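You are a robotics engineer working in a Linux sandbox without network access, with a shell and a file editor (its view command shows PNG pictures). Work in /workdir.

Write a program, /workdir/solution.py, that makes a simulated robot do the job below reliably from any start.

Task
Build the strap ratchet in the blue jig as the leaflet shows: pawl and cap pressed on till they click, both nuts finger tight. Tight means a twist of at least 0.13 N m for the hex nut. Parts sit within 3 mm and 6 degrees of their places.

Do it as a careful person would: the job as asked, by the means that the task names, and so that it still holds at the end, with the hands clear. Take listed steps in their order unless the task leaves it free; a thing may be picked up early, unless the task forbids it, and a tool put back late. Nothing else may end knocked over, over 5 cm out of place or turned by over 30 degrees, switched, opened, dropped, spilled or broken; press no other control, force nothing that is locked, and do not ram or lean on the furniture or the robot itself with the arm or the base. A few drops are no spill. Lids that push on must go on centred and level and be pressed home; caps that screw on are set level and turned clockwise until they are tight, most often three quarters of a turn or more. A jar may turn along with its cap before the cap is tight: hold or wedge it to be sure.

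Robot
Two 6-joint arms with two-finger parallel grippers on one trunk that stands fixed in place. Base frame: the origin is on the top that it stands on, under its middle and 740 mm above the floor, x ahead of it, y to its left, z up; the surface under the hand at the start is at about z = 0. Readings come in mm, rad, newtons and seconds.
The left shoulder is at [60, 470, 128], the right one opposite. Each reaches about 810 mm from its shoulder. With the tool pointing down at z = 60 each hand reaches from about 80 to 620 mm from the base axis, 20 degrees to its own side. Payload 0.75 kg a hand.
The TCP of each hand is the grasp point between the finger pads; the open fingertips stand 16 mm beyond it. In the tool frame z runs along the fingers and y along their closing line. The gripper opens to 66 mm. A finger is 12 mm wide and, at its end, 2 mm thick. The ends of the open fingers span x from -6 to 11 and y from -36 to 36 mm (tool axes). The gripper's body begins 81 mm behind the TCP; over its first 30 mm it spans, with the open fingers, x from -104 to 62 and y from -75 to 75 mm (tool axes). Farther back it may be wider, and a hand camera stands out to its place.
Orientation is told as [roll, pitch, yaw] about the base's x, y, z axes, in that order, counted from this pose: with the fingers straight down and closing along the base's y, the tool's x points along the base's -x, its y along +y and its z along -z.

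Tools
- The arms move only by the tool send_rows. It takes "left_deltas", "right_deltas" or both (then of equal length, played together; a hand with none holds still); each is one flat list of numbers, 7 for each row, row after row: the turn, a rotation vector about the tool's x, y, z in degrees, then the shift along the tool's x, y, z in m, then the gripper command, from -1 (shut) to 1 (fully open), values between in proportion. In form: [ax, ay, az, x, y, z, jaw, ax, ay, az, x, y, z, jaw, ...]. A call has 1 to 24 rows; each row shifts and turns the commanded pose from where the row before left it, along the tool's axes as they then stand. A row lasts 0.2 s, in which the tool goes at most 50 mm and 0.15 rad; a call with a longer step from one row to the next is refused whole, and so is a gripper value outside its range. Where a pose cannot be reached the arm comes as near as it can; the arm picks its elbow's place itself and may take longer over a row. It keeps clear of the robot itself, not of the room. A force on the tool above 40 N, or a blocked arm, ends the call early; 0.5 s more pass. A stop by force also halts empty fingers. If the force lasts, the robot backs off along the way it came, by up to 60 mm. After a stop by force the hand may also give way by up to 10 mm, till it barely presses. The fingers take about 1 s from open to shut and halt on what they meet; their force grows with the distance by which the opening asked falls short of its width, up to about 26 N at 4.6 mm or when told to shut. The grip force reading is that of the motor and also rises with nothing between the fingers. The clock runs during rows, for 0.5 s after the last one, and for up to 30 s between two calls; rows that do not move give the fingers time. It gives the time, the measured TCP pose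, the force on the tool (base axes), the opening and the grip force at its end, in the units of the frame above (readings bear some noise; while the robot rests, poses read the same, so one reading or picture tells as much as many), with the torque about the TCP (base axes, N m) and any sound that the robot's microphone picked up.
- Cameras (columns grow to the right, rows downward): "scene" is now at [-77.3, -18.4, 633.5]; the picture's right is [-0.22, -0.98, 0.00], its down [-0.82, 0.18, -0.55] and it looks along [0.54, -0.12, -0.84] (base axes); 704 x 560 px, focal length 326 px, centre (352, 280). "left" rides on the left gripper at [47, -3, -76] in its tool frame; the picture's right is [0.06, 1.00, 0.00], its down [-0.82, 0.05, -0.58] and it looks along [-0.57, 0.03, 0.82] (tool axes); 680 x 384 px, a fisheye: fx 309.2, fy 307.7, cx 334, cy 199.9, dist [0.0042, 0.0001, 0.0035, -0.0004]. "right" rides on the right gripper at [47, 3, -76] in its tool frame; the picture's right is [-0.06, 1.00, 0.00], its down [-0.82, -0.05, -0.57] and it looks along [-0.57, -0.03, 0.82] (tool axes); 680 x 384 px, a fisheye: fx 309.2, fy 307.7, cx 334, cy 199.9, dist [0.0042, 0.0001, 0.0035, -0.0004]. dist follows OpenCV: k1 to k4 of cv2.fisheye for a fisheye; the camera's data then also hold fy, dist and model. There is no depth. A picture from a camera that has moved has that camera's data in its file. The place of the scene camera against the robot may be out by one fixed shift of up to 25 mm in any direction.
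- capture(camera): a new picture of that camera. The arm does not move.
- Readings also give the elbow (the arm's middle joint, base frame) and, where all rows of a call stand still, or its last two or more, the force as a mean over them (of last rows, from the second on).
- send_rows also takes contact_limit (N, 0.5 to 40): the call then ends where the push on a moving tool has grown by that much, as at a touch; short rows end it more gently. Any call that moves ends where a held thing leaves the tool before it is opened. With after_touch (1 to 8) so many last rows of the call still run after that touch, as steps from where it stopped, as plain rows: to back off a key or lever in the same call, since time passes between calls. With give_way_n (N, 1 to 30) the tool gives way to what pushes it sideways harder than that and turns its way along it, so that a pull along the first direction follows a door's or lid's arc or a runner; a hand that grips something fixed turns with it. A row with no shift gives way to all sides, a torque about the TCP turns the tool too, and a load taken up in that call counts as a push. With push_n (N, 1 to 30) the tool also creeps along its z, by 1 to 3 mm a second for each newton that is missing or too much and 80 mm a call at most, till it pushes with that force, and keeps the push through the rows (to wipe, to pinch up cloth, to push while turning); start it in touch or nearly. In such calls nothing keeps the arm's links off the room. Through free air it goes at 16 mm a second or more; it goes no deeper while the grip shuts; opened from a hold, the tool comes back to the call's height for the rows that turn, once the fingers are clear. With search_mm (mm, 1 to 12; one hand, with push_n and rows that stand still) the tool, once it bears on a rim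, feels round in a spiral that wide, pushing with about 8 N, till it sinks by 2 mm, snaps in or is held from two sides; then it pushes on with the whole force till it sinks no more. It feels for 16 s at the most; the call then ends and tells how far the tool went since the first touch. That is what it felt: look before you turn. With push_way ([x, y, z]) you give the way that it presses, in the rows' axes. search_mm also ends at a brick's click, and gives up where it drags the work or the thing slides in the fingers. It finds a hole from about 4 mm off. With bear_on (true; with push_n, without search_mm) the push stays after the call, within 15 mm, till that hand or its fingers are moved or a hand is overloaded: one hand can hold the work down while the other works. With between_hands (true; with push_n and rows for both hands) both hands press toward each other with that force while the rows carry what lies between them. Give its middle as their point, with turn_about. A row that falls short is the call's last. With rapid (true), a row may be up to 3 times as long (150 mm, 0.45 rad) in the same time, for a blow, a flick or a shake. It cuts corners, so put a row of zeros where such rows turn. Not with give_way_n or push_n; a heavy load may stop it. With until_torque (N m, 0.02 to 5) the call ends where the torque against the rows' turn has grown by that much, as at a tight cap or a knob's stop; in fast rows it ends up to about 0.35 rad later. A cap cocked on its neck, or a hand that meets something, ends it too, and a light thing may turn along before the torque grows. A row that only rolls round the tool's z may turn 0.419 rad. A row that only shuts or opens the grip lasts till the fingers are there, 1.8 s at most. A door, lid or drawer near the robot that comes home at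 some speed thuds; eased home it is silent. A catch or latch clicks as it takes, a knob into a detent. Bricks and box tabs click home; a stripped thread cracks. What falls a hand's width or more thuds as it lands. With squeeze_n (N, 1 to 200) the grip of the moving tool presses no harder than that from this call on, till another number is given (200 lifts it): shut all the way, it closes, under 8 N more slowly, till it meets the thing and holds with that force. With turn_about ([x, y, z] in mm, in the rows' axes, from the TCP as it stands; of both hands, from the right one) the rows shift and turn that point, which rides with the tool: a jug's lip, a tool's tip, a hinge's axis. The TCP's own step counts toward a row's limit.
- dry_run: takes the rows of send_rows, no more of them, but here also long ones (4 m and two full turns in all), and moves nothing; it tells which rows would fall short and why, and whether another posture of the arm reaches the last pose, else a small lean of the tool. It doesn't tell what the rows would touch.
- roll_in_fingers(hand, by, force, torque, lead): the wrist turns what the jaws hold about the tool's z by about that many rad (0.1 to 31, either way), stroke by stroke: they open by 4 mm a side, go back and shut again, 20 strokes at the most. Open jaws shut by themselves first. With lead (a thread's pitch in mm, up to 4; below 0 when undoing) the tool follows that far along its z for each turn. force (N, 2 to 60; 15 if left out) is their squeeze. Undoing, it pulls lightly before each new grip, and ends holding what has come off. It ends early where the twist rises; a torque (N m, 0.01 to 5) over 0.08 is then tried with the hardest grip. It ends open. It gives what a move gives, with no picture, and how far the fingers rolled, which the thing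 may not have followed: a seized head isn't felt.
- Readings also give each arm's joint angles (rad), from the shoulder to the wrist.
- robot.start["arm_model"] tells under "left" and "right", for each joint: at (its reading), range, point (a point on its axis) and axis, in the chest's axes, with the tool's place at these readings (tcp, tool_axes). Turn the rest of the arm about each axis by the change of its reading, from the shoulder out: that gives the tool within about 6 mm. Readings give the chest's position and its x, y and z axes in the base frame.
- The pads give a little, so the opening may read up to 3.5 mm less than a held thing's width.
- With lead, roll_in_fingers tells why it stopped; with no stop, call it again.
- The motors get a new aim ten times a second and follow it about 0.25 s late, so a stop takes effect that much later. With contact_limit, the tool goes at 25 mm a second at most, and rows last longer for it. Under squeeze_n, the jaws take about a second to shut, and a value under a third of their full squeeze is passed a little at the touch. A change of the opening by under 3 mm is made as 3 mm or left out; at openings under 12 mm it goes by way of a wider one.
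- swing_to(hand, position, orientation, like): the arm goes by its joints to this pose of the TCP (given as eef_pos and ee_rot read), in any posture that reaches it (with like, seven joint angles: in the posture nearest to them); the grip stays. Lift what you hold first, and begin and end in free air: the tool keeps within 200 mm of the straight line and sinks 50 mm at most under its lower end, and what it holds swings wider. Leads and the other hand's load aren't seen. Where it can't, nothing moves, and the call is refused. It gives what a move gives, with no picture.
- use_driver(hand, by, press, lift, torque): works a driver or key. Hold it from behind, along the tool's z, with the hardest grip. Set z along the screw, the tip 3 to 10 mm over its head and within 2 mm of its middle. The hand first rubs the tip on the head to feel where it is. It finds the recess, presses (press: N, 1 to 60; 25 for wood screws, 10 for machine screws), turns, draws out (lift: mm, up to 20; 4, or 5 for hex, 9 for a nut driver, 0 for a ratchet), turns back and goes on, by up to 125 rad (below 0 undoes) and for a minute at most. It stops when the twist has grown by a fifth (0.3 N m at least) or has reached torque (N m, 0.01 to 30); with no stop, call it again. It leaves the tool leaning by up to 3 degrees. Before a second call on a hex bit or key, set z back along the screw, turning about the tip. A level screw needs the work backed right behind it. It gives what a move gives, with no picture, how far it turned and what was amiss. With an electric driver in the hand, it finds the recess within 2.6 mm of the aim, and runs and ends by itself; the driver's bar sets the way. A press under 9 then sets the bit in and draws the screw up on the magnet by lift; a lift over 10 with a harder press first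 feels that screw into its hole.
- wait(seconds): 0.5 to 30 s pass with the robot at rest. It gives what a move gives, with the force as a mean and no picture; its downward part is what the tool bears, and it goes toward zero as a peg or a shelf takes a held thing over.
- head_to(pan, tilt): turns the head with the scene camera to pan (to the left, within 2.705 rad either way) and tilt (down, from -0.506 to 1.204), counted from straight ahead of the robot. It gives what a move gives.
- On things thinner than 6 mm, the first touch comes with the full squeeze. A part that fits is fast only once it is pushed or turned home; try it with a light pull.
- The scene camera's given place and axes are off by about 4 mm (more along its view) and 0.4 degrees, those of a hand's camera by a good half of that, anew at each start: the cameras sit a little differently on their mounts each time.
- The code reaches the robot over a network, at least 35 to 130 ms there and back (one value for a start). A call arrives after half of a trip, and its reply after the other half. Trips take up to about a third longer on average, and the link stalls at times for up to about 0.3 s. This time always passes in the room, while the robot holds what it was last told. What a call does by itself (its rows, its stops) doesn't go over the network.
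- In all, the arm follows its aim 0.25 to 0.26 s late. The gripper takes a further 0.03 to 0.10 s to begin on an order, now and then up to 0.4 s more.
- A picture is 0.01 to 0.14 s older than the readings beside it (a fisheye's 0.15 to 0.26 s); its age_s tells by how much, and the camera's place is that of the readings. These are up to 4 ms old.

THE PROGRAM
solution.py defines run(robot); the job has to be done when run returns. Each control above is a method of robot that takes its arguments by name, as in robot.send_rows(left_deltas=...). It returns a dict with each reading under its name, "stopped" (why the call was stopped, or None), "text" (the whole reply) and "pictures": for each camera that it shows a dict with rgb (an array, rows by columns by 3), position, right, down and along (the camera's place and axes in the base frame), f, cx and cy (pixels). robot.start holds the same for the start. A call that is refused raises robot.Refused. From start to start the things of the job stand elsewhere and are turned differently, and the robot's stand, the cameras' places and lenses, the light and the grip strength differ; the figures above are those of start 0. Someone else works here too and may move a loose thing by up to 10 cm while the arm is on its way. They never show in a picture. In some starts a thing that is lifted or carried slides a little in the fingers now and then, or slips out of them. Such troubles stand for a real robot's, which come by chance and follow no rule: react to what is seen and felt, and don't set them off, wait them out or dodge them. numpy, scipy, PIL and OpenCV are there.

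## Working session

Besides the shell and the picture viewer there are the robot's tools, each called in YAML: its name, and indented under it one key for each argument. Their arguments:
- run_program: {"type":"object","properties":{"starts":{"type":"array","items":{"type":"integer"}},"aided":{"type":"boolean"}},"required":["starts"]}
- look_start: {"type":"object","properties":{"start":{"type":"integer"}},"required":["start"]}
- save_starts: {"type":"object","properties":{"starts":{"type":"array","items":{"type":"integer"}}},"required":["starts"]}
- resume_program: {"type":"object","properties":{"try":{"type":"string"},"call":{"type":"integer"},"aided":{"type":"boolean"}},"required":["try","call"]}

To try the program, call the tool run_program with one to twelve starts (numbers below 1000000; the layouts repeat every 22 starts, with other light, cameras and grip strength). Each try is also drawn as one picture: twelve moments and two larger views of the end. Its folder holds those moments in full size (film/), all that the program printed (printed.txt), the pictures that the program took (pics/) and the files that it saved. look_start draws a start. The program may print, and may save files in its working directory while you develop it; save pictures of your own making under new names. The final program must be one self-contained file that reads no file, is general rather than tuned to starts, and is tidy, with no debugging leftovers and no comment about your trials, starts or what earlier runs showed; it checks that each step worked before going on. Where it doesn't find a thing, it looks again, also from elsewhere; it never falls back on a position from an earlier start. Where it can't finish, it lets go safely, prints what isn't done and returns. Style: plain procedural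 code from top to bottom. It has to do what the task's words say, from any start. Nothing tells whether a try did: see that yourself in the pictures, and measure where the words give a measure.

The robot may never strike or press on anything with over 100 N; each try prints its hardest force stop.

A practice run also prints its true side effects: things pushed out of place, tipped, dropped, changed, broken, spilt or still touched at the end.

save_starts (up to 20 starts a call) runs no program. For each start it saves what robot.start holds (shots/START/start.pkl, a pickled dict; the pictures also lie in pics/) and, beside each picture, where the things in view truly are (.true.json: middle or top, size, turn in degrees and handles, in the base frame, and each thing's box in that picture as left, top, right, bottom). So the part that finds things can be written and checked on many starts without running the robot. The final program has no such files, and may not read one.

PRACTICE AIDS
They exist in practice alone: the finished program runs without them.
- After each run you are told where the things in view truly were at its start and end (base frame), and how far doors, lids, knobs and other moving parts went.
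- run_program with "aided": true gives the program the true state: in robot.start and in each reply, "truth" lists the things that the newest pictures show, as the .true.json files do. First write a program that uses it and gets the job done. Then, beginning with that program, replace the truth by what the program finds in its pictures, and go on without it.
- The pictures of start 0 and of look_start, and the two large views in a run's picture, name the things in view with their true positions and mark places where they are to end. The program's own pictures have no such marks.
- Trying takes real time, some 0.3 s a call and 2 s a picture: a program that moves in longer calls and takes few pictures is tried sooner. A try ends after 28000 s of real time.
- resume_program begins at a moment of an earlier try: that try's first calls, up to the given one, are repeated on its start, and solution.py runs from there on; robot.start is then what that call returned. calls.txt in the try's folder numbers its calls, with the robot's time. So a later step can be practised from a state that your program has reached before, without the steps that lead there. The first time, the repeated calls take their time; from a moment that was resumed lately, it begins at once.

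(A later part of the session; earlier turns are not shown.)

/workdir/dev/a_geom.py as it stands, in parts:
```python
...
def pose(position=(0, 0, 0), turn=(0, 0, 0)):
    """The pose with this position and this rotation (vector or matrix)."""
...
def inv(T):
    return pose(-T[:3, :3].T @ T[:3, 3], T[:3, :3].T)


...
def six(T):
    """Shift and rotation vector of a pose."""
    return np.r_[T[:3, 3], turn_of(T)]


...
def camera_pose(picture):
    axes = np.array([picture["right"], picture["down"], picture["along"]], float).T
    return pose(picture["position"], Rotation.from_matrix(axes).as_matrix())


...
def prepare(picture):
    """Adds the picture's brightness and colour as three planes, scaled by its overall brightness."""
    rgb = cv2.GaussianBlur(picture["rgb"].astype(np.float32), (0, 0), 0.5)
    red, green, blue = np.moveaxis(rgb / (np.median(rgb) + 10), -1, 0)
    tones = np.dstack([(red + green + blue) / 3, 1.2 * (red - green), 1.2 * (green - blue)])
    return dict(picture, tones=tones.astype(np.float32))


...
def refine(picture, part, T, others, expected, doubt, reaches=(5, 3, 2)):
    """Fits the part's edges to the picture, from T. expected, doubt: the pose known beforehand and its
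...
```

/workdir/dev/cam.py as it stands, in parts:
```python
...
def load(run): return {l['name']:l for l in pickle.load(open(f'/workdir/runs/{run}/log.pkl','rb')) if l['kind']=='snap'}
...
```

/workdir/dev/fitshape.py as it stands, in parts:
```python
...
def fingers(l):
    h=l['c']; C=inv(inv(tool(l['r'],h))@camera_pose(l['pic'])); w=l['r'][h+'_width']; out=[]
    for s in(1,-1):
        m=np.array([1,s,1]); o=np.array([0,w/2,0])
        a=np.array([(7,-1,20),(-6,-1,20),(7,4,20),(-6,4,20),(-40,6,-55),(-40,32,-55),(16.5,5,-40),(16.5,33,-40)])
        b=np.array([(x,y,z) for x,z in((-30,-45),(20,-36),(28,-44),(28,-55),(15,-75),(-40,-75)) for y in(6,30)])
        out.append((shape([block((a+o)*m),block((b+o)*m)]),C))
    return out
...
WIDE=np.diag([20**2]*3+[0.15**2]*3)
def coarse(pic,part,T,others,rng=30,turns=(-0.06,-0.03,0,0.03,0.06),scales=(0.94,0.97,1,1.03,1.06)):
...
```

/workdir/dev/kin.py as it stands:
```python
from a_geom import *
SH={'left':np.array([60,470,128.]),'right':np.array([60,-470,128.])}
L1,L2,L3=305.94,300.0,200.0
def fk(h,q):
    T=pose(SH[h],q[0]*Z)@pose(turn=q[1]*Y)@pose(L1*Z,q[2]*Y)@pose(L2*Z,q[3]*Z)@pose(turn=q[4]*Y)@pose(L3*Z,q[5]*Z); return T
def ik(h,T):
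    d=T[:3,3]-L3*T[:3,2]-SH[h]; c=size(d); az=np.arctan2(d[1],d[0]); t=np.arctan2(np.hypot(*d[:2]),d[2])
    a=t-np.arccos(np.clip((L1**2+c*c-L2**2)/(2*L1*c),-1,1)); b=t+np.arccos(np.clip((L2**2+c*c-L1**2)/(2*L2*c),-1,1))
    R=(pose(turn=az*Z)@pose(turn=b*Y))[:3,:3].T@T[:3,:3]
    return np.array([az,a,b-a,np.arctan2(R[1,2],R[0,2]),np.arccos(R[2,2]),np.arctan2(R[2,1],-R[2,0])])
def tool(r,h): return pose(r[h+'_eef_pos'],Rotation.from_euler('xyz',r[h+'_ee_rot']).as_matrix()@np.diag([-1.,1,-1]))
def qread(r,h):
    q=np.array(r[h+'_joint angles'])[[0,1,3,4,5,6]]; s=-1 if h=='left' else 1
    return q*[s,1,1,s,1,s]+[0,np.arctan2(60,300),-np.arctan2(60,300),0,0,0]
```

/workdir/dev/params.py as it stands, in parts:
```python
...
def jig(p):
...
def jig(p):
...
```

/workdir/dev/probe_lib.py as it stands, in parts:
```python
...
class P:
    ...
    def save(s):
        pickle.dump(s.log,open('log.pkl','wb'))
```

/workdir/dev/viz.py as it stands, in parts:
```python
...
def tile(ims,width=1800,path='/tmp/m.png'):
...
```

```bash
cd /workdir/dev && cat > h1.py <<'E'
from fitshape import *
from kin import *
import pickle,sys,time
JP=dict(z=10,h=14,fl=4.5,x0=-134.3,x1=149.1,w=39.7,ro=20.9,ri=15.4,fa=-115.7,fb=-83.6,fw=24.7,fh=22.6,ha=99.4,hb=130.4,hh=14.5,pr=2.9,ph=7.1,pc=1.9,fx=-100,fy=19.15,hx=115,sx0=-124.6,sx1=140.2,sy=31,sr=4.56,sh=2.1,l0=-77,l1=-26.9,l2=34.8,l3=84.9,ly0=-38,ly1=-25.8,lz=1)
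J=jig(JP)
if __name__=='__main__':
  run,c={'0':('007_start22',(245,-93)),'1':('007_start17',(352,-12))}[sys.argv[1]]
  L=cam.load(run); W=pose([*c,0],-np.pi/2*Z); out=[]
  for h in('right','left'):
    E=np.eye(4); first=True
    for n,l in L.items():
        if l['c']!=h: continue
        pic=prepare(l['pic']); o=fingers(l); C=camera_pose(pic); best=None
        for EE in ([E,np.eye(4)]):
            T=inv(C@EE)@W
            T=coarse(pic,J,T,o,rng=40); T,cov,f=refine(pic,J,T,o,T,WIDE,(6,4,3,2,2))
            if best is None or f>best[2]: best=(T,cov,f)
            if f>0.75: break
        T,cov,f=best
        if f>0.75: E=inv(C)@W@inv(T)
        print(n,round(f,2),(six(inv(C)@W@inv(T))*[1,1,1,57,57,57]).round(1),flush=True)
        out.append(dict(name=n,h=h,T=T,cov=cov,f=f,r=l['r'],C=C))
  pickle.dump(out,open(f'/tmp/h1_{run}.pkl','wb'))
E
(OMP_NUM_THREADS=1 python3 h1.py 0 > /tmp/o0 &  OMP_NUM_THREADS=1 python3 h1.py 1 > /tmp/o1; wait); paste /tmp/o0 /tmp/o1 | head -100
```

```text
right0 0.68 [ 8.4 -0.9 10.9 -1.7  0.6 -4.7]	right0 0.66 [-12.8  -4.3   1.6  -1.    1.2  -1.5]
right1 0.81 [ 7.8 -6.2 11.7 -2.6 -0.5 -4.2]	right1 0.81 [-15.1   0.6   4.9  -1.2   1.2  -1.3]
right2 0.78 [ 2.6 13.6 11.3  2.8 -2.8 -2.6]	right2 0.8 [ -1.2 -11.5   4.1  -0.   -0.6  -1.5]
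right3 0.74 [-10.1  12.5   9.5   3.2   1.   -3.1]	right3 0.78 [ 5.1 -7.4  1.1  0.4 -0.2 -1.3]
right4_1 0.71 [-11.2  12.2   9.1   3.2   1.   -3.2]	right4_1 0.77 [ 4.5 -7.7  1.2  0.3 -0.  -1.4]
right4_-1 0.7 [-10.9  12.4   9.6   3.3   1.   -3.3]	right4_-1 0.78 [ 5.3 -7.3  1.4  0.5 -0.  -1.5]
right4 0.82 [10.3  2.5 12.7 -0.  -2.6 -3.3]	right4 0.8 [-8.3 -8.8  2.1 -0.3 -0.2 -1.4]
right5 0.85 [13.7  5.2 11.7 -0.3 -3.5 -2.6]	right5 0.77 [-13.3  -1.8   6.   -1.2   0.7  -1.1]
right6 0.78 [-4.  15.   9.4  3.5 -0.8 -0.6]	right6 0.66 [ 4.5 -6.2 -1.   0.8  0.8 -1. ]
right7 0.79 [ 6.   9.1 12.7  1.8 -2.4 -3.1]	right7 0.79 [-2.4 -8.4 -1.8  0.1  0.1 -1.9]
right8_1 0.81 [ 6.4  8.9 12.6  1.9 -2.5 -3.1]	right8_1 0.77 [-1.9 -8.4 -1.6  0.2 -0.  -1.9]
right8_-1 0.81 [ 6.1  8.5 13.5  1.9 -2.3 -3. ]	right8_-1 0.79 [-1.  -9.3 -0.7  0.1 -0.1 -2. ]
right8 0.82 [ 8.2  9.2 13.5  1.3 -2.9 -2.8]	right8 0.82 [-13.1  -1.2   8.8  -1.3   1.1  -0.6]
right9 0.83 [ -1.1 -15.7   3.8  -3.6   2.9  -1.5]	right9 0.74 [-11.7   2.6   9.2  -0.9   0.9  -1. ]
right10 0.82 [-1.8  4.5 15.2  3.9  1.3 -2.6]	right10 0.77 [-6.5 -8.9 -0.2 -0.1  0.1 -1.5]
right11 0.82 [ 8.2  5.6 13.4  0.5 -2.2 -3.9]	right11 0.73 [-12.7  -4.6   1.6  -0.8   0.5  -1.5]
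right12_1 0.82 [ 8.7  7.  13.   0.4 -2.5 -4. ]	right12_1 0.76 [-12.   -4.3   1.1  -0.7   0.3  -1.6]
right12_-1 0.83 [ 8.2  6.  14.3  0.6 -2.2 -3.9]	right12_-1 0.73 [-12.5  -4.4   1.2  -0.7   0.4  -1.5]
right12 0.84 [-7.1  6.7 13.9  3.3  2.7 -2.1]	right12 0.76 [-13.7  -3.    6.9  -1.4   1.1  -1. ]
right13 0.83 [10.8 -6.7  7.1 -3.8 -1.  -2.8]	right13 0.79 [-9.1 -6.6 -1.3 -0.   0.2 -1.7]
right14 0.79 [11.4 -1.1 10.1 -2.2 -1.8 -3.6]	right14 0.79 [-15.   -4.    3.   -1.3   1.   -1.5]
right15 0.82 [-0.1  8.9 15.2  3.4 -1.1 -2.2]	right15 0.71 [ 4.3 -2.5 -1.3  1.3  1.1 -1.1]
right16_1 0.84 [-0.1  9.2 14.8  3.4 -1.2 -2.3]	right16_1 0.75 [ 5.  -3.9 -1.1  0.9  0.9 -1.1]
right16_-1 0.8 [-1.1  7.5 16.1  3.4 -0.9 -2.2]	right16_-1 0.75 [ 5.  -3.9  0.3  1.1  1.1 -1.1]
right16 0.78 [ 8.5 -0.1 14.1 -0.2 -1.8 -4.4]	right16 0.71 [-11.9  -4.7   1.4  -0.9   0.4  -1.9]
right17 0.79 [11.2  1.7 11.6 -1.5 -1.8 -3.9]	right17 0.79 [-13.8  -3.5   2.5  -0.9   0.7  -1.3]
right18 0.83 [ 8.5 -7.7  9.2 -3.2  0.5 -3.8]	right18 0.84 [-12.   -7.2   3.8  -1.3   0.3  -1.4]
right19 0.8 [-1.8  9.2 14.3  3.3  0.2 -3.6]	right19 0.8 [-5.3 -7.2 -2.3  0.1  0.2 -1.3]
right20_1 0.79 [-2.2  9.2 14.2  3.4  0.3 -3.7]	right20_1 0.82 [-5.8 -5.9 -2.6  0.   0.3 -1.3]
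right20_-1 0.77 [-1.6  9.2 14.4  3.5  0.3 -3.7]	right20_-1 0.83 [-5.7 -6.1 -2.5 -0.   0.2 -1.3]
right20 0.83 [ 7.7 -1.6 12.5  0.5 -0.7 -4.7]	right20 0.77 [-4.2 -7.8 -3.3  0.5  0.2 -1.8]
right21 0.79 [ 9.9 -5.   9.4 -2.6 -0.2 -4.1]	right21 0.75 [-10.1  -6.6  -0.4  -0.2   0.3  -1.6]
right22 0.83 [10.2  1.9 12.4 -0.5 -2.4 -4.2]	right22 0.76 [  2.7 -10.5   1.1   0.2  -0.4  -1.4]
right23 0.76 [-0.4  6.9 13.8  3.5  0.3 -3.4]	right23 0.76 [-9.  -7.1 -0.8 -0.2  0.3 -1.7]
right24_1 0.79 [-0.1  6.9 14.2  3.5  0.3 -3.5]	right24_1 0.73 [-9.5 -5.4 -0.8 -0.1  0.4 -1.6]
right24_-1 0.77 [-0.1  6.3 14.   3.4  0.4 -3.5]	right24_-1 0.76 [-8.7 -7.3 -0.4 -0.1  0.3 -1.7]
right24 0.82 [  0.9 -10.1  -2.8  -3.6   2.4   1.3]	right24 0.7 [-13.3  -4.6   5.9  -1.4   1.2  -1. ]
right25 0.81 [ 4.4  6.1 13.8  1.2 -0.7 -4.3]	right25 0.82 [-3.4 -9.2 -2.4 -0.  -0.  -1.8]
right26 0.78 [-3.7 13.7 10.2  3.2 -0.8 -2.9]	right26 0.79 [-14.   -0.2   6.6  -1.    1.1  -0.7]
right27 0.69 [-12.6  12.8   6.3   4.    0.7  -2.2]	right27 0.76 [-3.4 -9.7 -0.4  0.4  0.1 -1.4]
right28_1 0.68 [-14.   13.5   6.1   4.1   0.9  -2.6]	right28_1 0.76 [-2.8 -9.2 -0.9  0.4 -0.1 -1.6]
right28_-1 0.69 [-13.4  12.9   6.7   4.    1.   -2.7]	right28_-1 0.76 [ -3.8 -10.4  -0.7   0.3   0.2  -1.4]
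right28 0.83 [12.2 -5.  10.6 -3.1 -1.3 -3.2]	right28 0.78 [-5.2 -8.4 -2.8  0.3  0.2 -1.6]
right29 0.74 [11.3  3.3 11.  -2.  -0.5 -4.1]	right29 0.82 [-4.  -9.4 -3.1  0.2  0.5 -1.3]
right30 0.76 [-1.  12.9 11.3  3.1 -0.9 -2.4]	right30 0.8 [-11.1   1.7  10.5  -0.6   1.5  -0.5]
right31 0.8 [ 0.8  9.  14.7  2.7  0.1 -3.8]	right31 0.8 [ 2.9 -8.9 -0.8  0.5 -0.  -1.5]
right32_1 0.8 [ 1.1  8.7 15.   2.6  0.  -3.9]	right32_1 0.82 [ 2.9 -8.7 -0.6  0.5 -0.1 -1.5]
right32_-1 0.84 [ 1.1  8.6 15.3  2.7  0.2 -3.8]	right32_-1 0.79 [ 3.3 -8.2 -0.2  0.5 -0.  -1.5]
right32 0.82 [10.6 -6.8  7.3 -3.9  0.3 -2.7]	right32 0.77 [-4.6 -7.5 -2.7  0.   0.6 -1.4]
right33 0.78 [-10.3  12.7   2.9   4.1   0.2  -1.3]	right33 0.77 [-12.    3.5   5.5  -0.5   0.6  -1.2]
left0 0.81 [13.4 -8.7 -4.7  2.4 -1.2  2.7]	left0 0.83 [-7.6 10.2  1.5  0.3  3.3 -0.2]
left1 0.86 [  7.  -12.3  -6.4   2.2  -2.6   1.8]	left1 0.89 [-5.5  4.5  8.7  1.3  1.5  1.1]
left2 0.79 [ -3.  -14.   -3.3   0.2  -3.8   1.5]	left2 0.89 [-4.3  2.7  9.3  0.9  1.5  1.2]
left3 0.83 [11.  -9.6 -3.6  2.4 -3.   2.2]	left3 0.87 [ 2.5 11.3  2.2  1.3  2.5 -0.2]
left4_1 0.85 [11.  -9.2 -3.5  2.4 -3.2  2.1]	left4_1 0.87 [ 1.6 11.5  2.2  1.3  2.6 -0.1]
left4_-1 0.82 [10.4 -9.6 -4.   2.4 -2.9  2.1]	left4_-1 0.85 [ 1.2 10.2  3.   1.3  2.7 -0. ]
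left4 0.85 [ -2.8 -13.5  -2.6  -0.   -3.9   1.2]	left4 0.88 [-12.8  -4.9   1.7  -1.8   0.9   0.8]
left5 0.84 [ -3.6 -10.7  -1.8  -0.4  -4.2   0.7]	left5 0.85 [3.2 7.4 5.5 1.6 2.2 0.2]
left6 0.81 [-8.5 -8.3  2.6 -1.1 -3.9  1.1]	left6 0.87 [-10.6 -11.5  -3.4  -2.2   0.7  -0.8]
left7 0.88 [-5.4 -9.9 -3.6 -0.7 -3.7  0.8]	left7 0.87 [-13.9  -3.7  -0.4  -2.2   1.6   0.2]
left8_1 0.87 [ -5.5 -10.1  -3.3  -0.8  -3.8   0.5]	left8_1 0.86 [-13.8  -3.6  -1.2  -2.3   1.4   0.3]
left8_-1 0.88 [-6.4 -9.9 -3.4 -0.7 -3.5  0.7]	left8_-1 0.86 [-13.9  -4.3  -0.4  -2.2   1.5   0.3]
left8 0.85 [ -0.6 -12.6  -4.   -0.1  -4.3   1.2]	left8 0.85 [ 6.3  8.   4.   2.4  1.5 -0.8]
left9 0.8 [-10.3  -3.5   5.5  -1.5  -3.5   1. ]	left9 0.88 [-12.2  -2.6   3.3  -1.9   1.9   0.5]
left10 0.84 [ -7.2 -11.1   0.   -0.1  -3.8   0.9]	left10 0.89 [10.6  2.4  4.7  2.1 -0.6 -1.1]
left11 0.85 [  6.1 -12.2  -7.    2.3  -2.2   1.6]	left11 0.88 [-13.2  -0.1   0.1  -1.9   2.    0.3]
left12_1 0.83 [  6.  -12.2  -7.3   2.3  -2.2   1.6]	left12_1 0.87 [-13.2   0.4  -0.2  -2.1   1.9   0.1]
left12_-1 0.88 [  6.  -12.5  -6.8   2.3  -2.    1.6]	left12_-1 0.88 [-13.3  -0.6   0.1  -2.1   1.9   0.3]
left12 0.82 [12.4 -5.1 -2.6  2.7 -1.6  3.1]	left12 0.84 [-7.8  4.   6.7 -0.2  2.5  0.9]
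left13 0.8 [ -4.  -10.8  -4.   -0.1  -4.    0.9]	left13 0.84 [-13.5  -7.2  -1.2  -2.3   1.7  -0.4]
left14 0.86 [ -4.6 -11.2  -1.    0.9  -3.6   1.1]	left14 0.84 [-11.6   3.7   2.5  -1.4   2.6   0.4]
left15 0.84 [ 8.2 -9.6 -8.7  2.1 -2.2  1.5]	left15 0.85 [ 0.9 12.3  2.2  1.3  2.6  0.3]
left16_1 0.85 [ 8.  -9.8 -8.5  2.1 -2.2  1.5]	left16_1 0.86 [ 1.7 12.6  2.1  1.4  2.5  0.3]
left16_-1 0.83 [  8.2 -10.3  -8.7   2.1  -2.2   1.5]	left16_-1 0.86 [ 0.9 11.4  2.6  1.1  2.7  0.4]
left16 0.85 [11.2 -8.2 -6.9  2.  -2.1  2. ]	left16 0.86 [-13.4  -6.9  -4.7  -2.7   1.1  -0.7]
left17 0.82 [  0.2 -12.2  -6.9   0.1  -3.8   0.5]	left17 0.86 [-8.7  2.   4.9 -0.3  2.1  1. ]
left18 0.84 [10.4 -8.5 -6.9  2.4 -1.4  2.1]	left18 0.88 [13.3 -3.4  3.2  1.3 -1.1 -1.7]
left19 0.81 [13.6 -8.4 -1.3  2.2 -0.8  3.3]	left19 0.88 [-14.4  -6.    1.6  -1.9   2.2  -0.1]
left20_1 0.82 [13.4 -9.1 -1.6  2.1 -0.8  3.2]	left20_1 0.9 [-14.6  -5.4  -0.4  -2.    2.   -0.1]
left20_-1 0.8 [13.4 -9.1 -1.4  2.1 -0.7  3.2]	left20_-1 0.88 [-14.3  -6.7   1.7  -2.    2.3  -0.1]
left20 0.82 [ 9.8 -9.4 -6.   2.6 -1.2  2.1]	left20 0.85 [ 2.3 12.4  2.   1.3  2.4  0.2]
left21 0.83 [-4.2 -9.  -5.6 -0.6 -3.7  0.7]	left21 0.87 [-6.3  6.   6.  -0.1  1.6  1.3]
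left22 0.84 [  7.2 -10.9  -6.8   2.   -2.9   1.6]	left22 0.86 [-3.4  7.   7.3  1.1  1.9  1.1]
left23 0.84 [  2.7 -12.7  -6.6   1.3  -3.3   1.4]	left23 0.88 [-14.5  -0.3  -2.6  -2.2   1.8   0. ]
left24_1 0.84 [  3.  -12.6  -6.5   1.2  -3.5   1.4]	left24_1 0.88 [-14.5   0.5  -3.1  -2.1   1.8  -0.2]
left24_-1 0.81 [  2.3 -12.9  -6.9   1.4  -3.3   1.5]	left24_-1 0.88 [-14.6  -0.7  -2.8  -2.3   1.9  -0.1]
left24 0.84 [ -4.3 -12.   -4.1  -0.4  -4.    1. ]	left24 0.86 [-9.3  1.2  2.7 -1.4  1.6  0.6]
left25 0.87 [ -1.7 -11.3  -6.3   0.   -3.5   0.8]	left25 0.92 [3.  2.7 9.4 1.8 1.1 0.8]
left26 0.85 [14.3 -9.  -1.   1.9 -0.7  3.5]	left26 0.88 [-11.1   1.5   1.4  -1.3   1.7   0.7]
left27 0.8 [12.7  6.6  3.1  0.7  0.1  3.9]	left27 0.93 [-1.6  4.2  9.6  1.5  2.3  0.7]
left28_1 0.82 [12.4  6.3  3.1  0.7  0.1  3.9]	left28_1 0.91 [-1.9  4.6  9.5  1.5  2.3  0.7]
left28_-1 0.8 [13.4  6.3  2.5  0.6  0.2  4. ]	left28_-1 0.91 [-2.1  3.4 10.   1.3  2.6  0.8]
left28 0.81 [14.6 -1.5 -1.1  2.1 -0.7  3. ]	left28 0.9 [ 7.4  6.1  4.9  2.1  0.6 -0.6]
left29 0.86 [14.  -8.1 -4.6  2.  -1.4  2.9]	left29 0.9 [-14.4  -5.6   1.3  -1.8   2.3   0.1]
left30 0.83 [11.5 -5.8 -3.1  1.9 -1.1  2.9]	left30 0.85 [11.8  8.  -1.4  2.7  0.4 -1.3]
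left31 0.84 [  3.  -13.2  -7.2   1.6  -3.1   1.2]	left31 0.89 [-12.6  -2.3   1.5  -1.5   1.3   1. ]
left32_1 0.86 [  3.4 -13.   -6.8   1.5  -3.2   1.2]	left32_1 0.89 [-12.3  -2.5   1.2  -1.4   1.3   1. ]
left32_-1 0.84 [  2.4 -13.3  -7.    1.6  -3.    1.3]	left32_-1 0.87 [-12.4  -2.9   1.4  -1.5   1.4   1.1]
left32 0.83 [-0.6 -7.8 -8.5  0.3 -3.9  0.8]	left32 0.87 [-7.3  4.4  6.3  0.5  2.5  0.5]
left33 0.8 [-8.4 -9.6  1.7 -1.5 -3.8  1.1]	left33 0.81 [12.3  6.2 -2.6  1.9  1.5 -0.3]
```

```bash
cd /workdir/dev && cat > h2.py <<'E'
from kin import *
import pickle
from scipy.optimize import least_squares
np.set_printoptions(precision=2,suppress=True,linewidth=200)
def feats(q):
    a,b=q[1],q[1]+q[2]
    T=pose(turn=b*Y)@pose(turn=q[3]*Z)@pose(turn=q[4]*Y); z=T[:3,2]
    ax3=(pose(turn=b*Y))[:3,2]; ax4=(pose(turn=b*Y)@pose(turn=q[3]*Z))[:3,1]
    tq=np.cross(z,-Z)
    return np.array([np.sin(a),np.sin(b),tq[1],tq@ax3,tq@ax4])
def model(v,h,q):
    f=feats(q); dq=v[:6].copy()
    dq[1]+=v[12]*f[0]+v[13]*f[1]+v[14]*f[2]; dq[2]+=v[15]*f[1]+v[16]*f[2]; dq[3]+=v[17]*f[3]; dq[4]+=v[18]*f[4]
    dq+=v[25:31]*(q-[0,0.5,1.4,0,1.2,0])
    return pose(SH[h]+v[19:22],np.r_[v[22:24],0])@pose(-SH[h])@fk(h,q+dq)
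for run,c in(('007_start22',(245,-93)),('007_start17',(352,-12))):
  D=pickle.load(open(f'/tmp/h1_{run}.pkl','rb'))
  for h in('right','left'):
    G=[d for d in D if d['h']==h]
    for d in G: d['tool']=tool(d['r'],h); d['q']=ik(h,d['tool']); d['M']=inv(d['tool'])@d['C']
    for name,sig in dict(off=[.05]*6+[2,2,2,.005,.005,.005]+[1e-6]*7+[1e-4]*3+[1e-6]*3+[1e-6]*6,
                       sag=[.05]*6+[2,2,2,.005,.005,.005]+[.02]*7+[1e-4]*3+[1e-6]*3+[1e-6]*6,
                       base=[.05]*6+[2,2,2,.005,.005,.005]+[1e-6]*7+[3]*3+[.02]*3+[1e-6]*6,
                       gain=[.05]*6+[2,2,2,.005,.005,.005]+[1e-6]*7+[1e-4]*3+[1e-6]*3+[.02]*6,
                       all=[.05]*6+[2,2,2,.005,.005,.005]+[.02]*7+[3]*3+[.02]*3+[.02]*6).items():
        sig=np.array(sig+[20,20,.1])
        def res(u,raw=False):
            v=u*sig; W=pose([c[0]+v[-3],c[1]+v[-2],0],(-np.pi/2+v[-1])*Z); o=[]
            for d in G:
                T=inv(model(v,h,d['q'])@d['M']@pose(v[6:9],v[9:12]))@W
                e=six(inv(d['T'])@T); o.append(e if raw else np.linalg.cholesky(np.linalg.inv(d['cov']+np.diag([.4]*3+[.002]*3)**2)).T@e)
            return np.array(o) if raw else np.r_[np.ravel(o),u]
        s=least_squares(res,np.zeros(len(sig))); v=s.x*sig; e=res(s.x,True)
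        print(run,h,name,'cost %.0f'%s.cost,'res',e.std(0)*[1,1,1,57,57,57],'dq',v[:6]*57,'mount',v[6:12]*[1,1,1,57,57,57],'jig',v[-3:]*[1,1,57])
        if name=='all': print('     sag',v[12:19]*57,'base',v[19:22],v[22:24]*57,'gain',v[25:31]*100)
E
python3 h2.py
```

```text
007_start22 right off cost 186 res [0.43 0.51 0.5  0.24 0.12 0.14] dq [ 1.33  0.41  0.14 -4.04 -0.12 -0.29] mount [ 0.62  0.73  5.99 -0.03  0.13  0.02] jig [  4.83 -10.82   0.13]
007_start22 right sag cost 159 res [0.43 0.44 0.47 0.24 0.12 0.11] dq [ 1.34 -0.01 -1.69 -4.07  0.06 -0.38] mount [0.62 0.02 7.08 0.01 0.12 0.03] jig [  4.94 -10.9    0.19]
007_start22 right base cost 134 res [0.4  0.41 0.47 0.23 0.13 0.1 ] dq [ 1.29  0.16 -0.08 -3.85  0.25 -0.33] mount [ 0.46  1.36  4.8  -0.03  0.14  0.09] jig [  4.33 -10.86   0.01]
007_start22 right gain cost 154 res [0.38 0.45 0.44 0.25 0.13 0.12] dq [ 1.5   0.36  0.13 -4.07 -0.15 -0.35] mount [ 0.66  0.67  5.72 -0.03  0.12  0.01] jig [  5.91 -10.89   0.06]
007_start22 right all cost 117 res [0.33 0.36 0.44 0.23 0.13 0.1 ] dq [ 1.4   0.3   0.27 -3.88  0.07 -0.36] mount [ 0.45  1.26  4.76 -0.02  0.14  0.08] jig [  4.92 -11.11  -0.01]
     sag [ 0.    0.06 -0.26 -0.21  0.33 -0.39 -0.09] base [-0.11  0.25 -3.27] [ 0.07 -0.39] gain [-0.28 -0.57 -0.44 -0.97  0.05 -0.03]
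007_start22 left off cost 145 res [0.43 0.36 0.59 0.19 0.15 0.11] dq [ 0.53  0.54 -0.2  -1.31  2.11  3.46] mount [ 0.32 -2.31 -0.85 -0.24 -0.01  0.04] jig [-0.13 -7.92  0.09]
007_start22 left sag cost 128 res [0.36 0.39 0.57 0.19 0.15 0.09] dq [ 0.54  1.35 -0.39 -1.31  2.3   3.52] mount [ 0.27 -2.45 -0.57 -0.23 -0.    0.04] jig [ 0.29 -9.14  0.03]
007_start22 left base cost 103 res [0.33 0.34 0.52 0.18 0.16 0.09] dq [ 0.55  1.13 -0.37 -1.48  2.42  3.45] mount [ 0.52 -1.13 -2.13 -0.17 -0.04  0.01] jig [-0.46 -7.36  0.12]
007_start22 left gain cost 123 res [0.36 0.35 0.59 0.19 0.14 0.09] dq [ 0.15  1.24 -0.92 -1.31  2.13  3.48] mount [ 0.25 -1.18 -2.15 -0.21 -0.    0.05] jig [  2.33 -10.23   0.22]
007_start22 left all cost 99 res [0.33 0.34 0.48 0.18 0.16 0.08] dq [ 0.47  1.77  0.41 -1.49  2.34  3.48] mount [ 0.47 -1.13 -2.13 -0.17 -0.04  0.01] jig [ 0.07 -7.82  0.14]
     sag [-0.3  -0.4  -0.11 -0.91 -0.02  0.23  0.09] base [-0.    0.18 -3.9 ] [-0.6  -0.51] gain [-0.18 -0.04 -0.24  0.43 -0.13 -0.03]
007_start17 right off cost 183 res [0.58 0.4  0.71 0.23 0.23 0.13] dq [-0.24 -0.02  0.14 -0.85 -0.74 -0.75] mount [-1.47 -1.02  4.84  0.02  0.06  0.04] jig [ 2.87  8.65 -0.77]
007_start17 right sag cost 167 res [0.52 0.41 0.72 0.24 0.22 0.11] dq [-0.24  0.15 -0.72 -0.84 -0.52 -0.75] mount [-1.49 -1.85  6.23  0.04  0.05  0.03] jig [ 2.87  8.65 -0.77]
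007_start17 right base cost 157 res [0.5  0.41 0.68 0.25 0.22 0.09] dq [-0.24  0.03 -0.14 -0.88 -0.34 -0.77] mount [-1.51  0.07  3.4   0.05  0.06  0.04] jig [ 2.52  8.   -0.74]
007_start17 right gain cost 156 res [0.47 0.43 0.72 0.24 0.21 0.1 ] dq [ 0.06  0.5  -0.48 -0.85 -0.67 -0.78] mount [-1.5  -0.49  4.15  0.04  0.06  0.05] jig [ 5.41 10.04 -0.9 ]
007_start17 right all cost 149 res [0.46 0.43 0.68 0.24 0.22 0.09] dq [-0.09  0.19 -0.5  -0.87 -0.46 -0.78] mount [-1.48 -0.06  3.6   0.05  0.05  0.04] jig [ 3.64  8.55 -0.82]
     sag [-0.06 -0.05 -0.1   0.23  0.09 -1.12  0.04] base [-0.08 -0.19 -3.32] [ 0.08 -0.01] gain [-0.39 -0.13 -0.11 -1.93 -0.05 -0.08]
007_start17 left off cost 192 res [0.49 0.48 0.67 0.22 0.15 0.11] dq [-0.85  0.4  -0.17  2.49  0.32 -1.61] mount [ 1.34 -2.24 -4.04 -0.16  0.   -0.03] jig [-2.45 12.94 -0.32]
007_start17 left sag cost 176 res [0.47 0.47 0.65 0.22 0.14 0.09] dq [-0.84  0.28  0.08  2.49  0.5  -1.57] mount [ 1.27 -2.73 -3.16 -0.14  0.01 -0.03] jig [-2.2  12.52 -0.32]
007_start17 left base cost 175 res [0.49 0.44 0.67 0.22 0.15 0.09] dq [-0.84  0.37 -0.33  2.47  0.6  -1.61] mount [ 1.38 -1.47 -4.93 -0.13 -0.01 -0.03] jig [-2.6  13.03 -0.28]
007_start17 left gain cost 175 res [0.48 0.44 0.66 0.23 0.16 0.08] dq [-1.02  0.77 -0.7   2.49  0.5  -1.63] mount [ 1.27 -2.08 -4.11 -0.15  0.01 -0.02] jig [-0.87 11.76 -0.21]
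007_start17 left all cost 162 res [0.47 0.43 0.61 0.22 0.15 0.08] dq [-0.9   0.2   0.13  2.45  0.6  -1.59] mount [ 1.31 -1.93 -4.02 -0.11  0.   -0.03] jig [-1.8  12.23 -0.26]
     sag [ 1.39 -0.17  0.07 -0.68  0.14  0.26  0.06] base [ 0.04 -0.28 -2.04] [-0.2 -0.2] gain [-0.16 -1.89  0.13  0.2   0.02 -0.08]
```

```bash
cd /workdir
python3 -c "
from PIL import Image
import numpy as np
for k,ids in enumerate(([1,2,3,4,5,6],[7,8,9,10,11,12],[13,14,15,16,17,18])):
    W=Image.new('RGB',(704*3,560*2))
    for i,s in enumerate(ids): W.paste(Image.open(f'shots/{s}/pics/000_scene.png'),(704*(i%3),560*(i//3)))
    W.save(f'/tmp/s{k}.png')
"
```

```text
(no output)
```

View /tmp/s0.png

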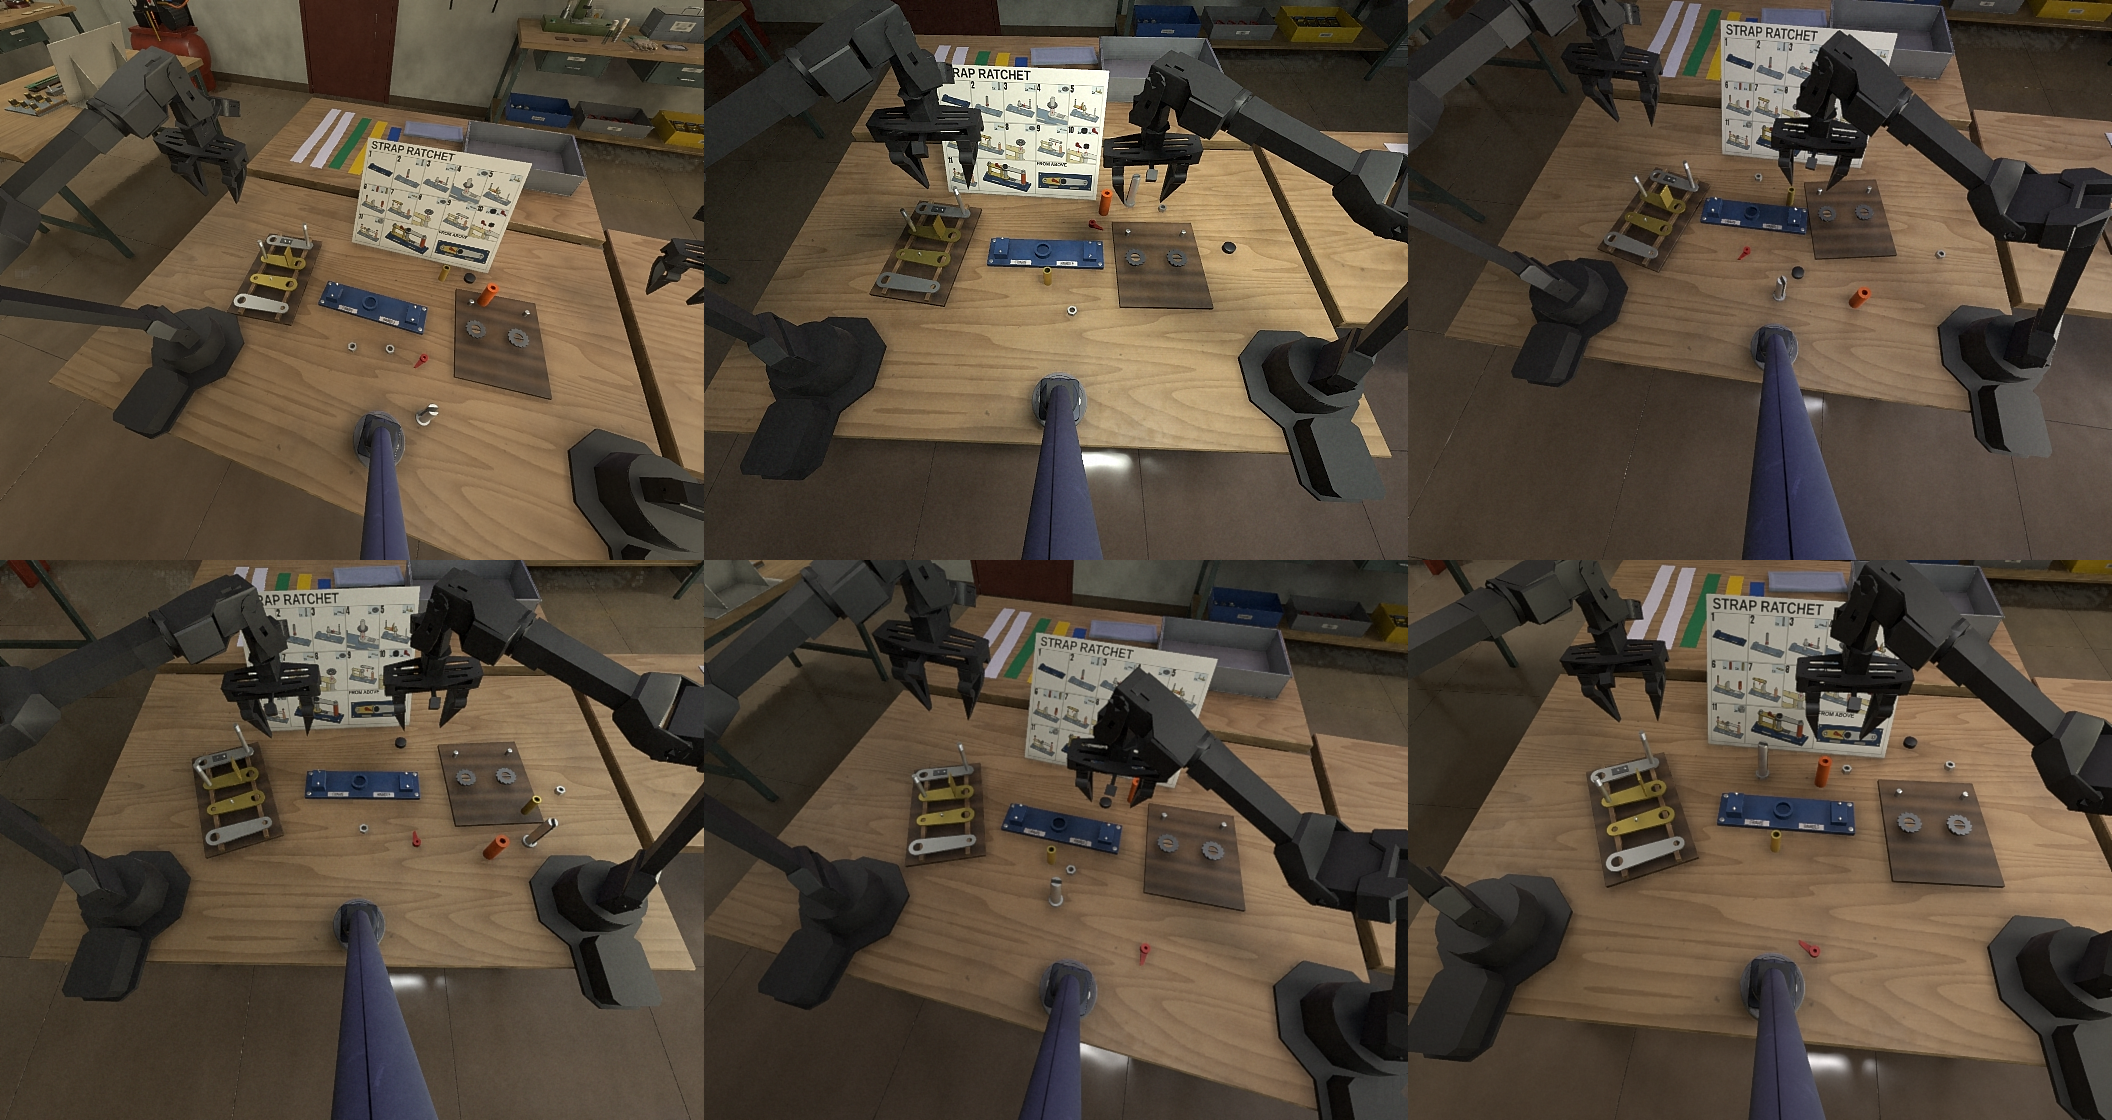

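View /tmp/s1.png

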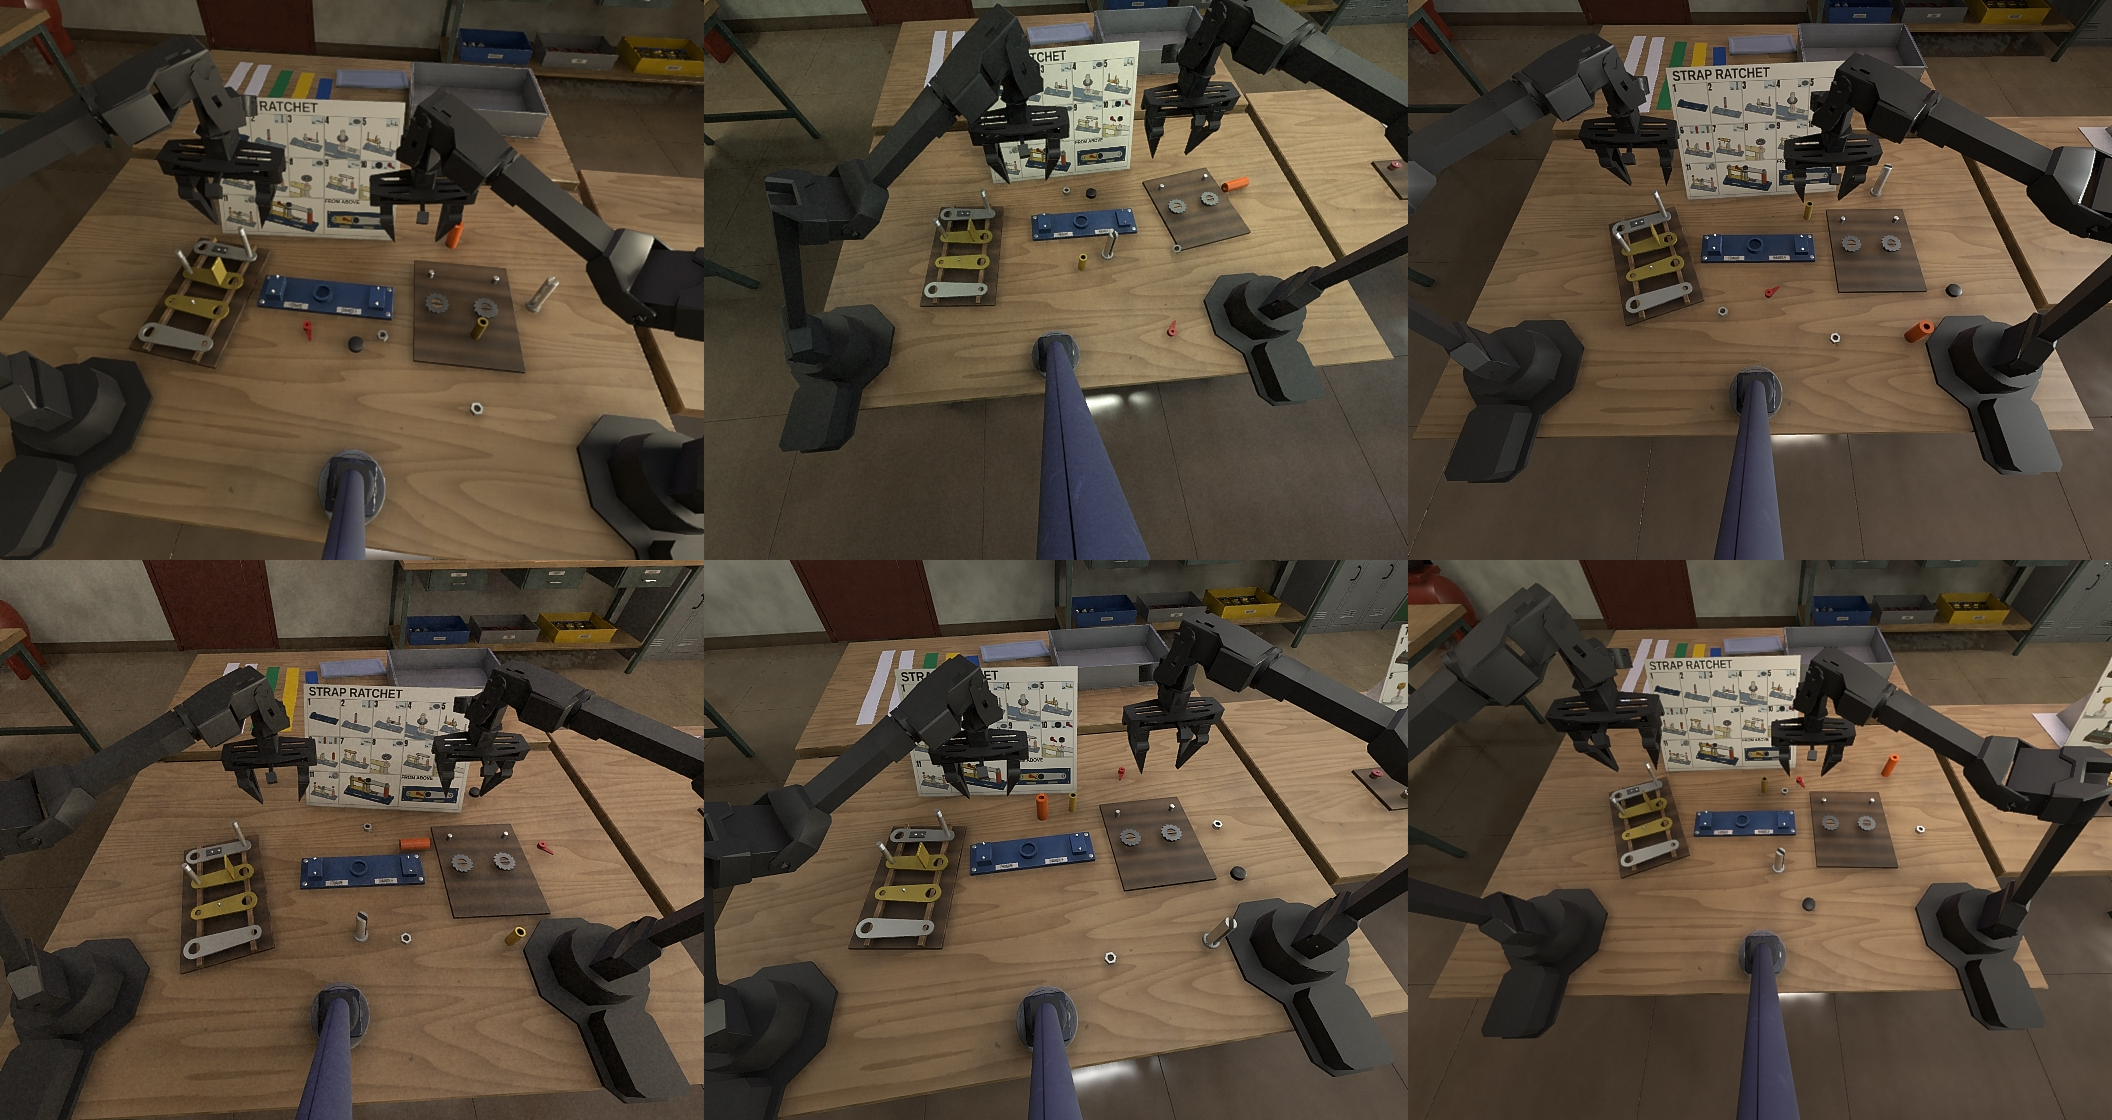

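```bash
cd /workdir/dev && cat > /tmp/a.py <<'E'
import sys; sys.path.insert(0,'/workdir/dev')
from fitshape import *
L=cam.load('007_start22')
ims=[]
for n in('right5','left4'):
    im=(255*(L[n]['pic']['rgb']/255.)**0.5).astype('uint8'); ims.append(cv2.resize(im[100:384,60:620],None,fx=3,fy=3,interpolation=cv2.INTER_CUBIC))
viz.tile(ims)
E
python3 /tmp/a.py
```

```text
(no output)
```

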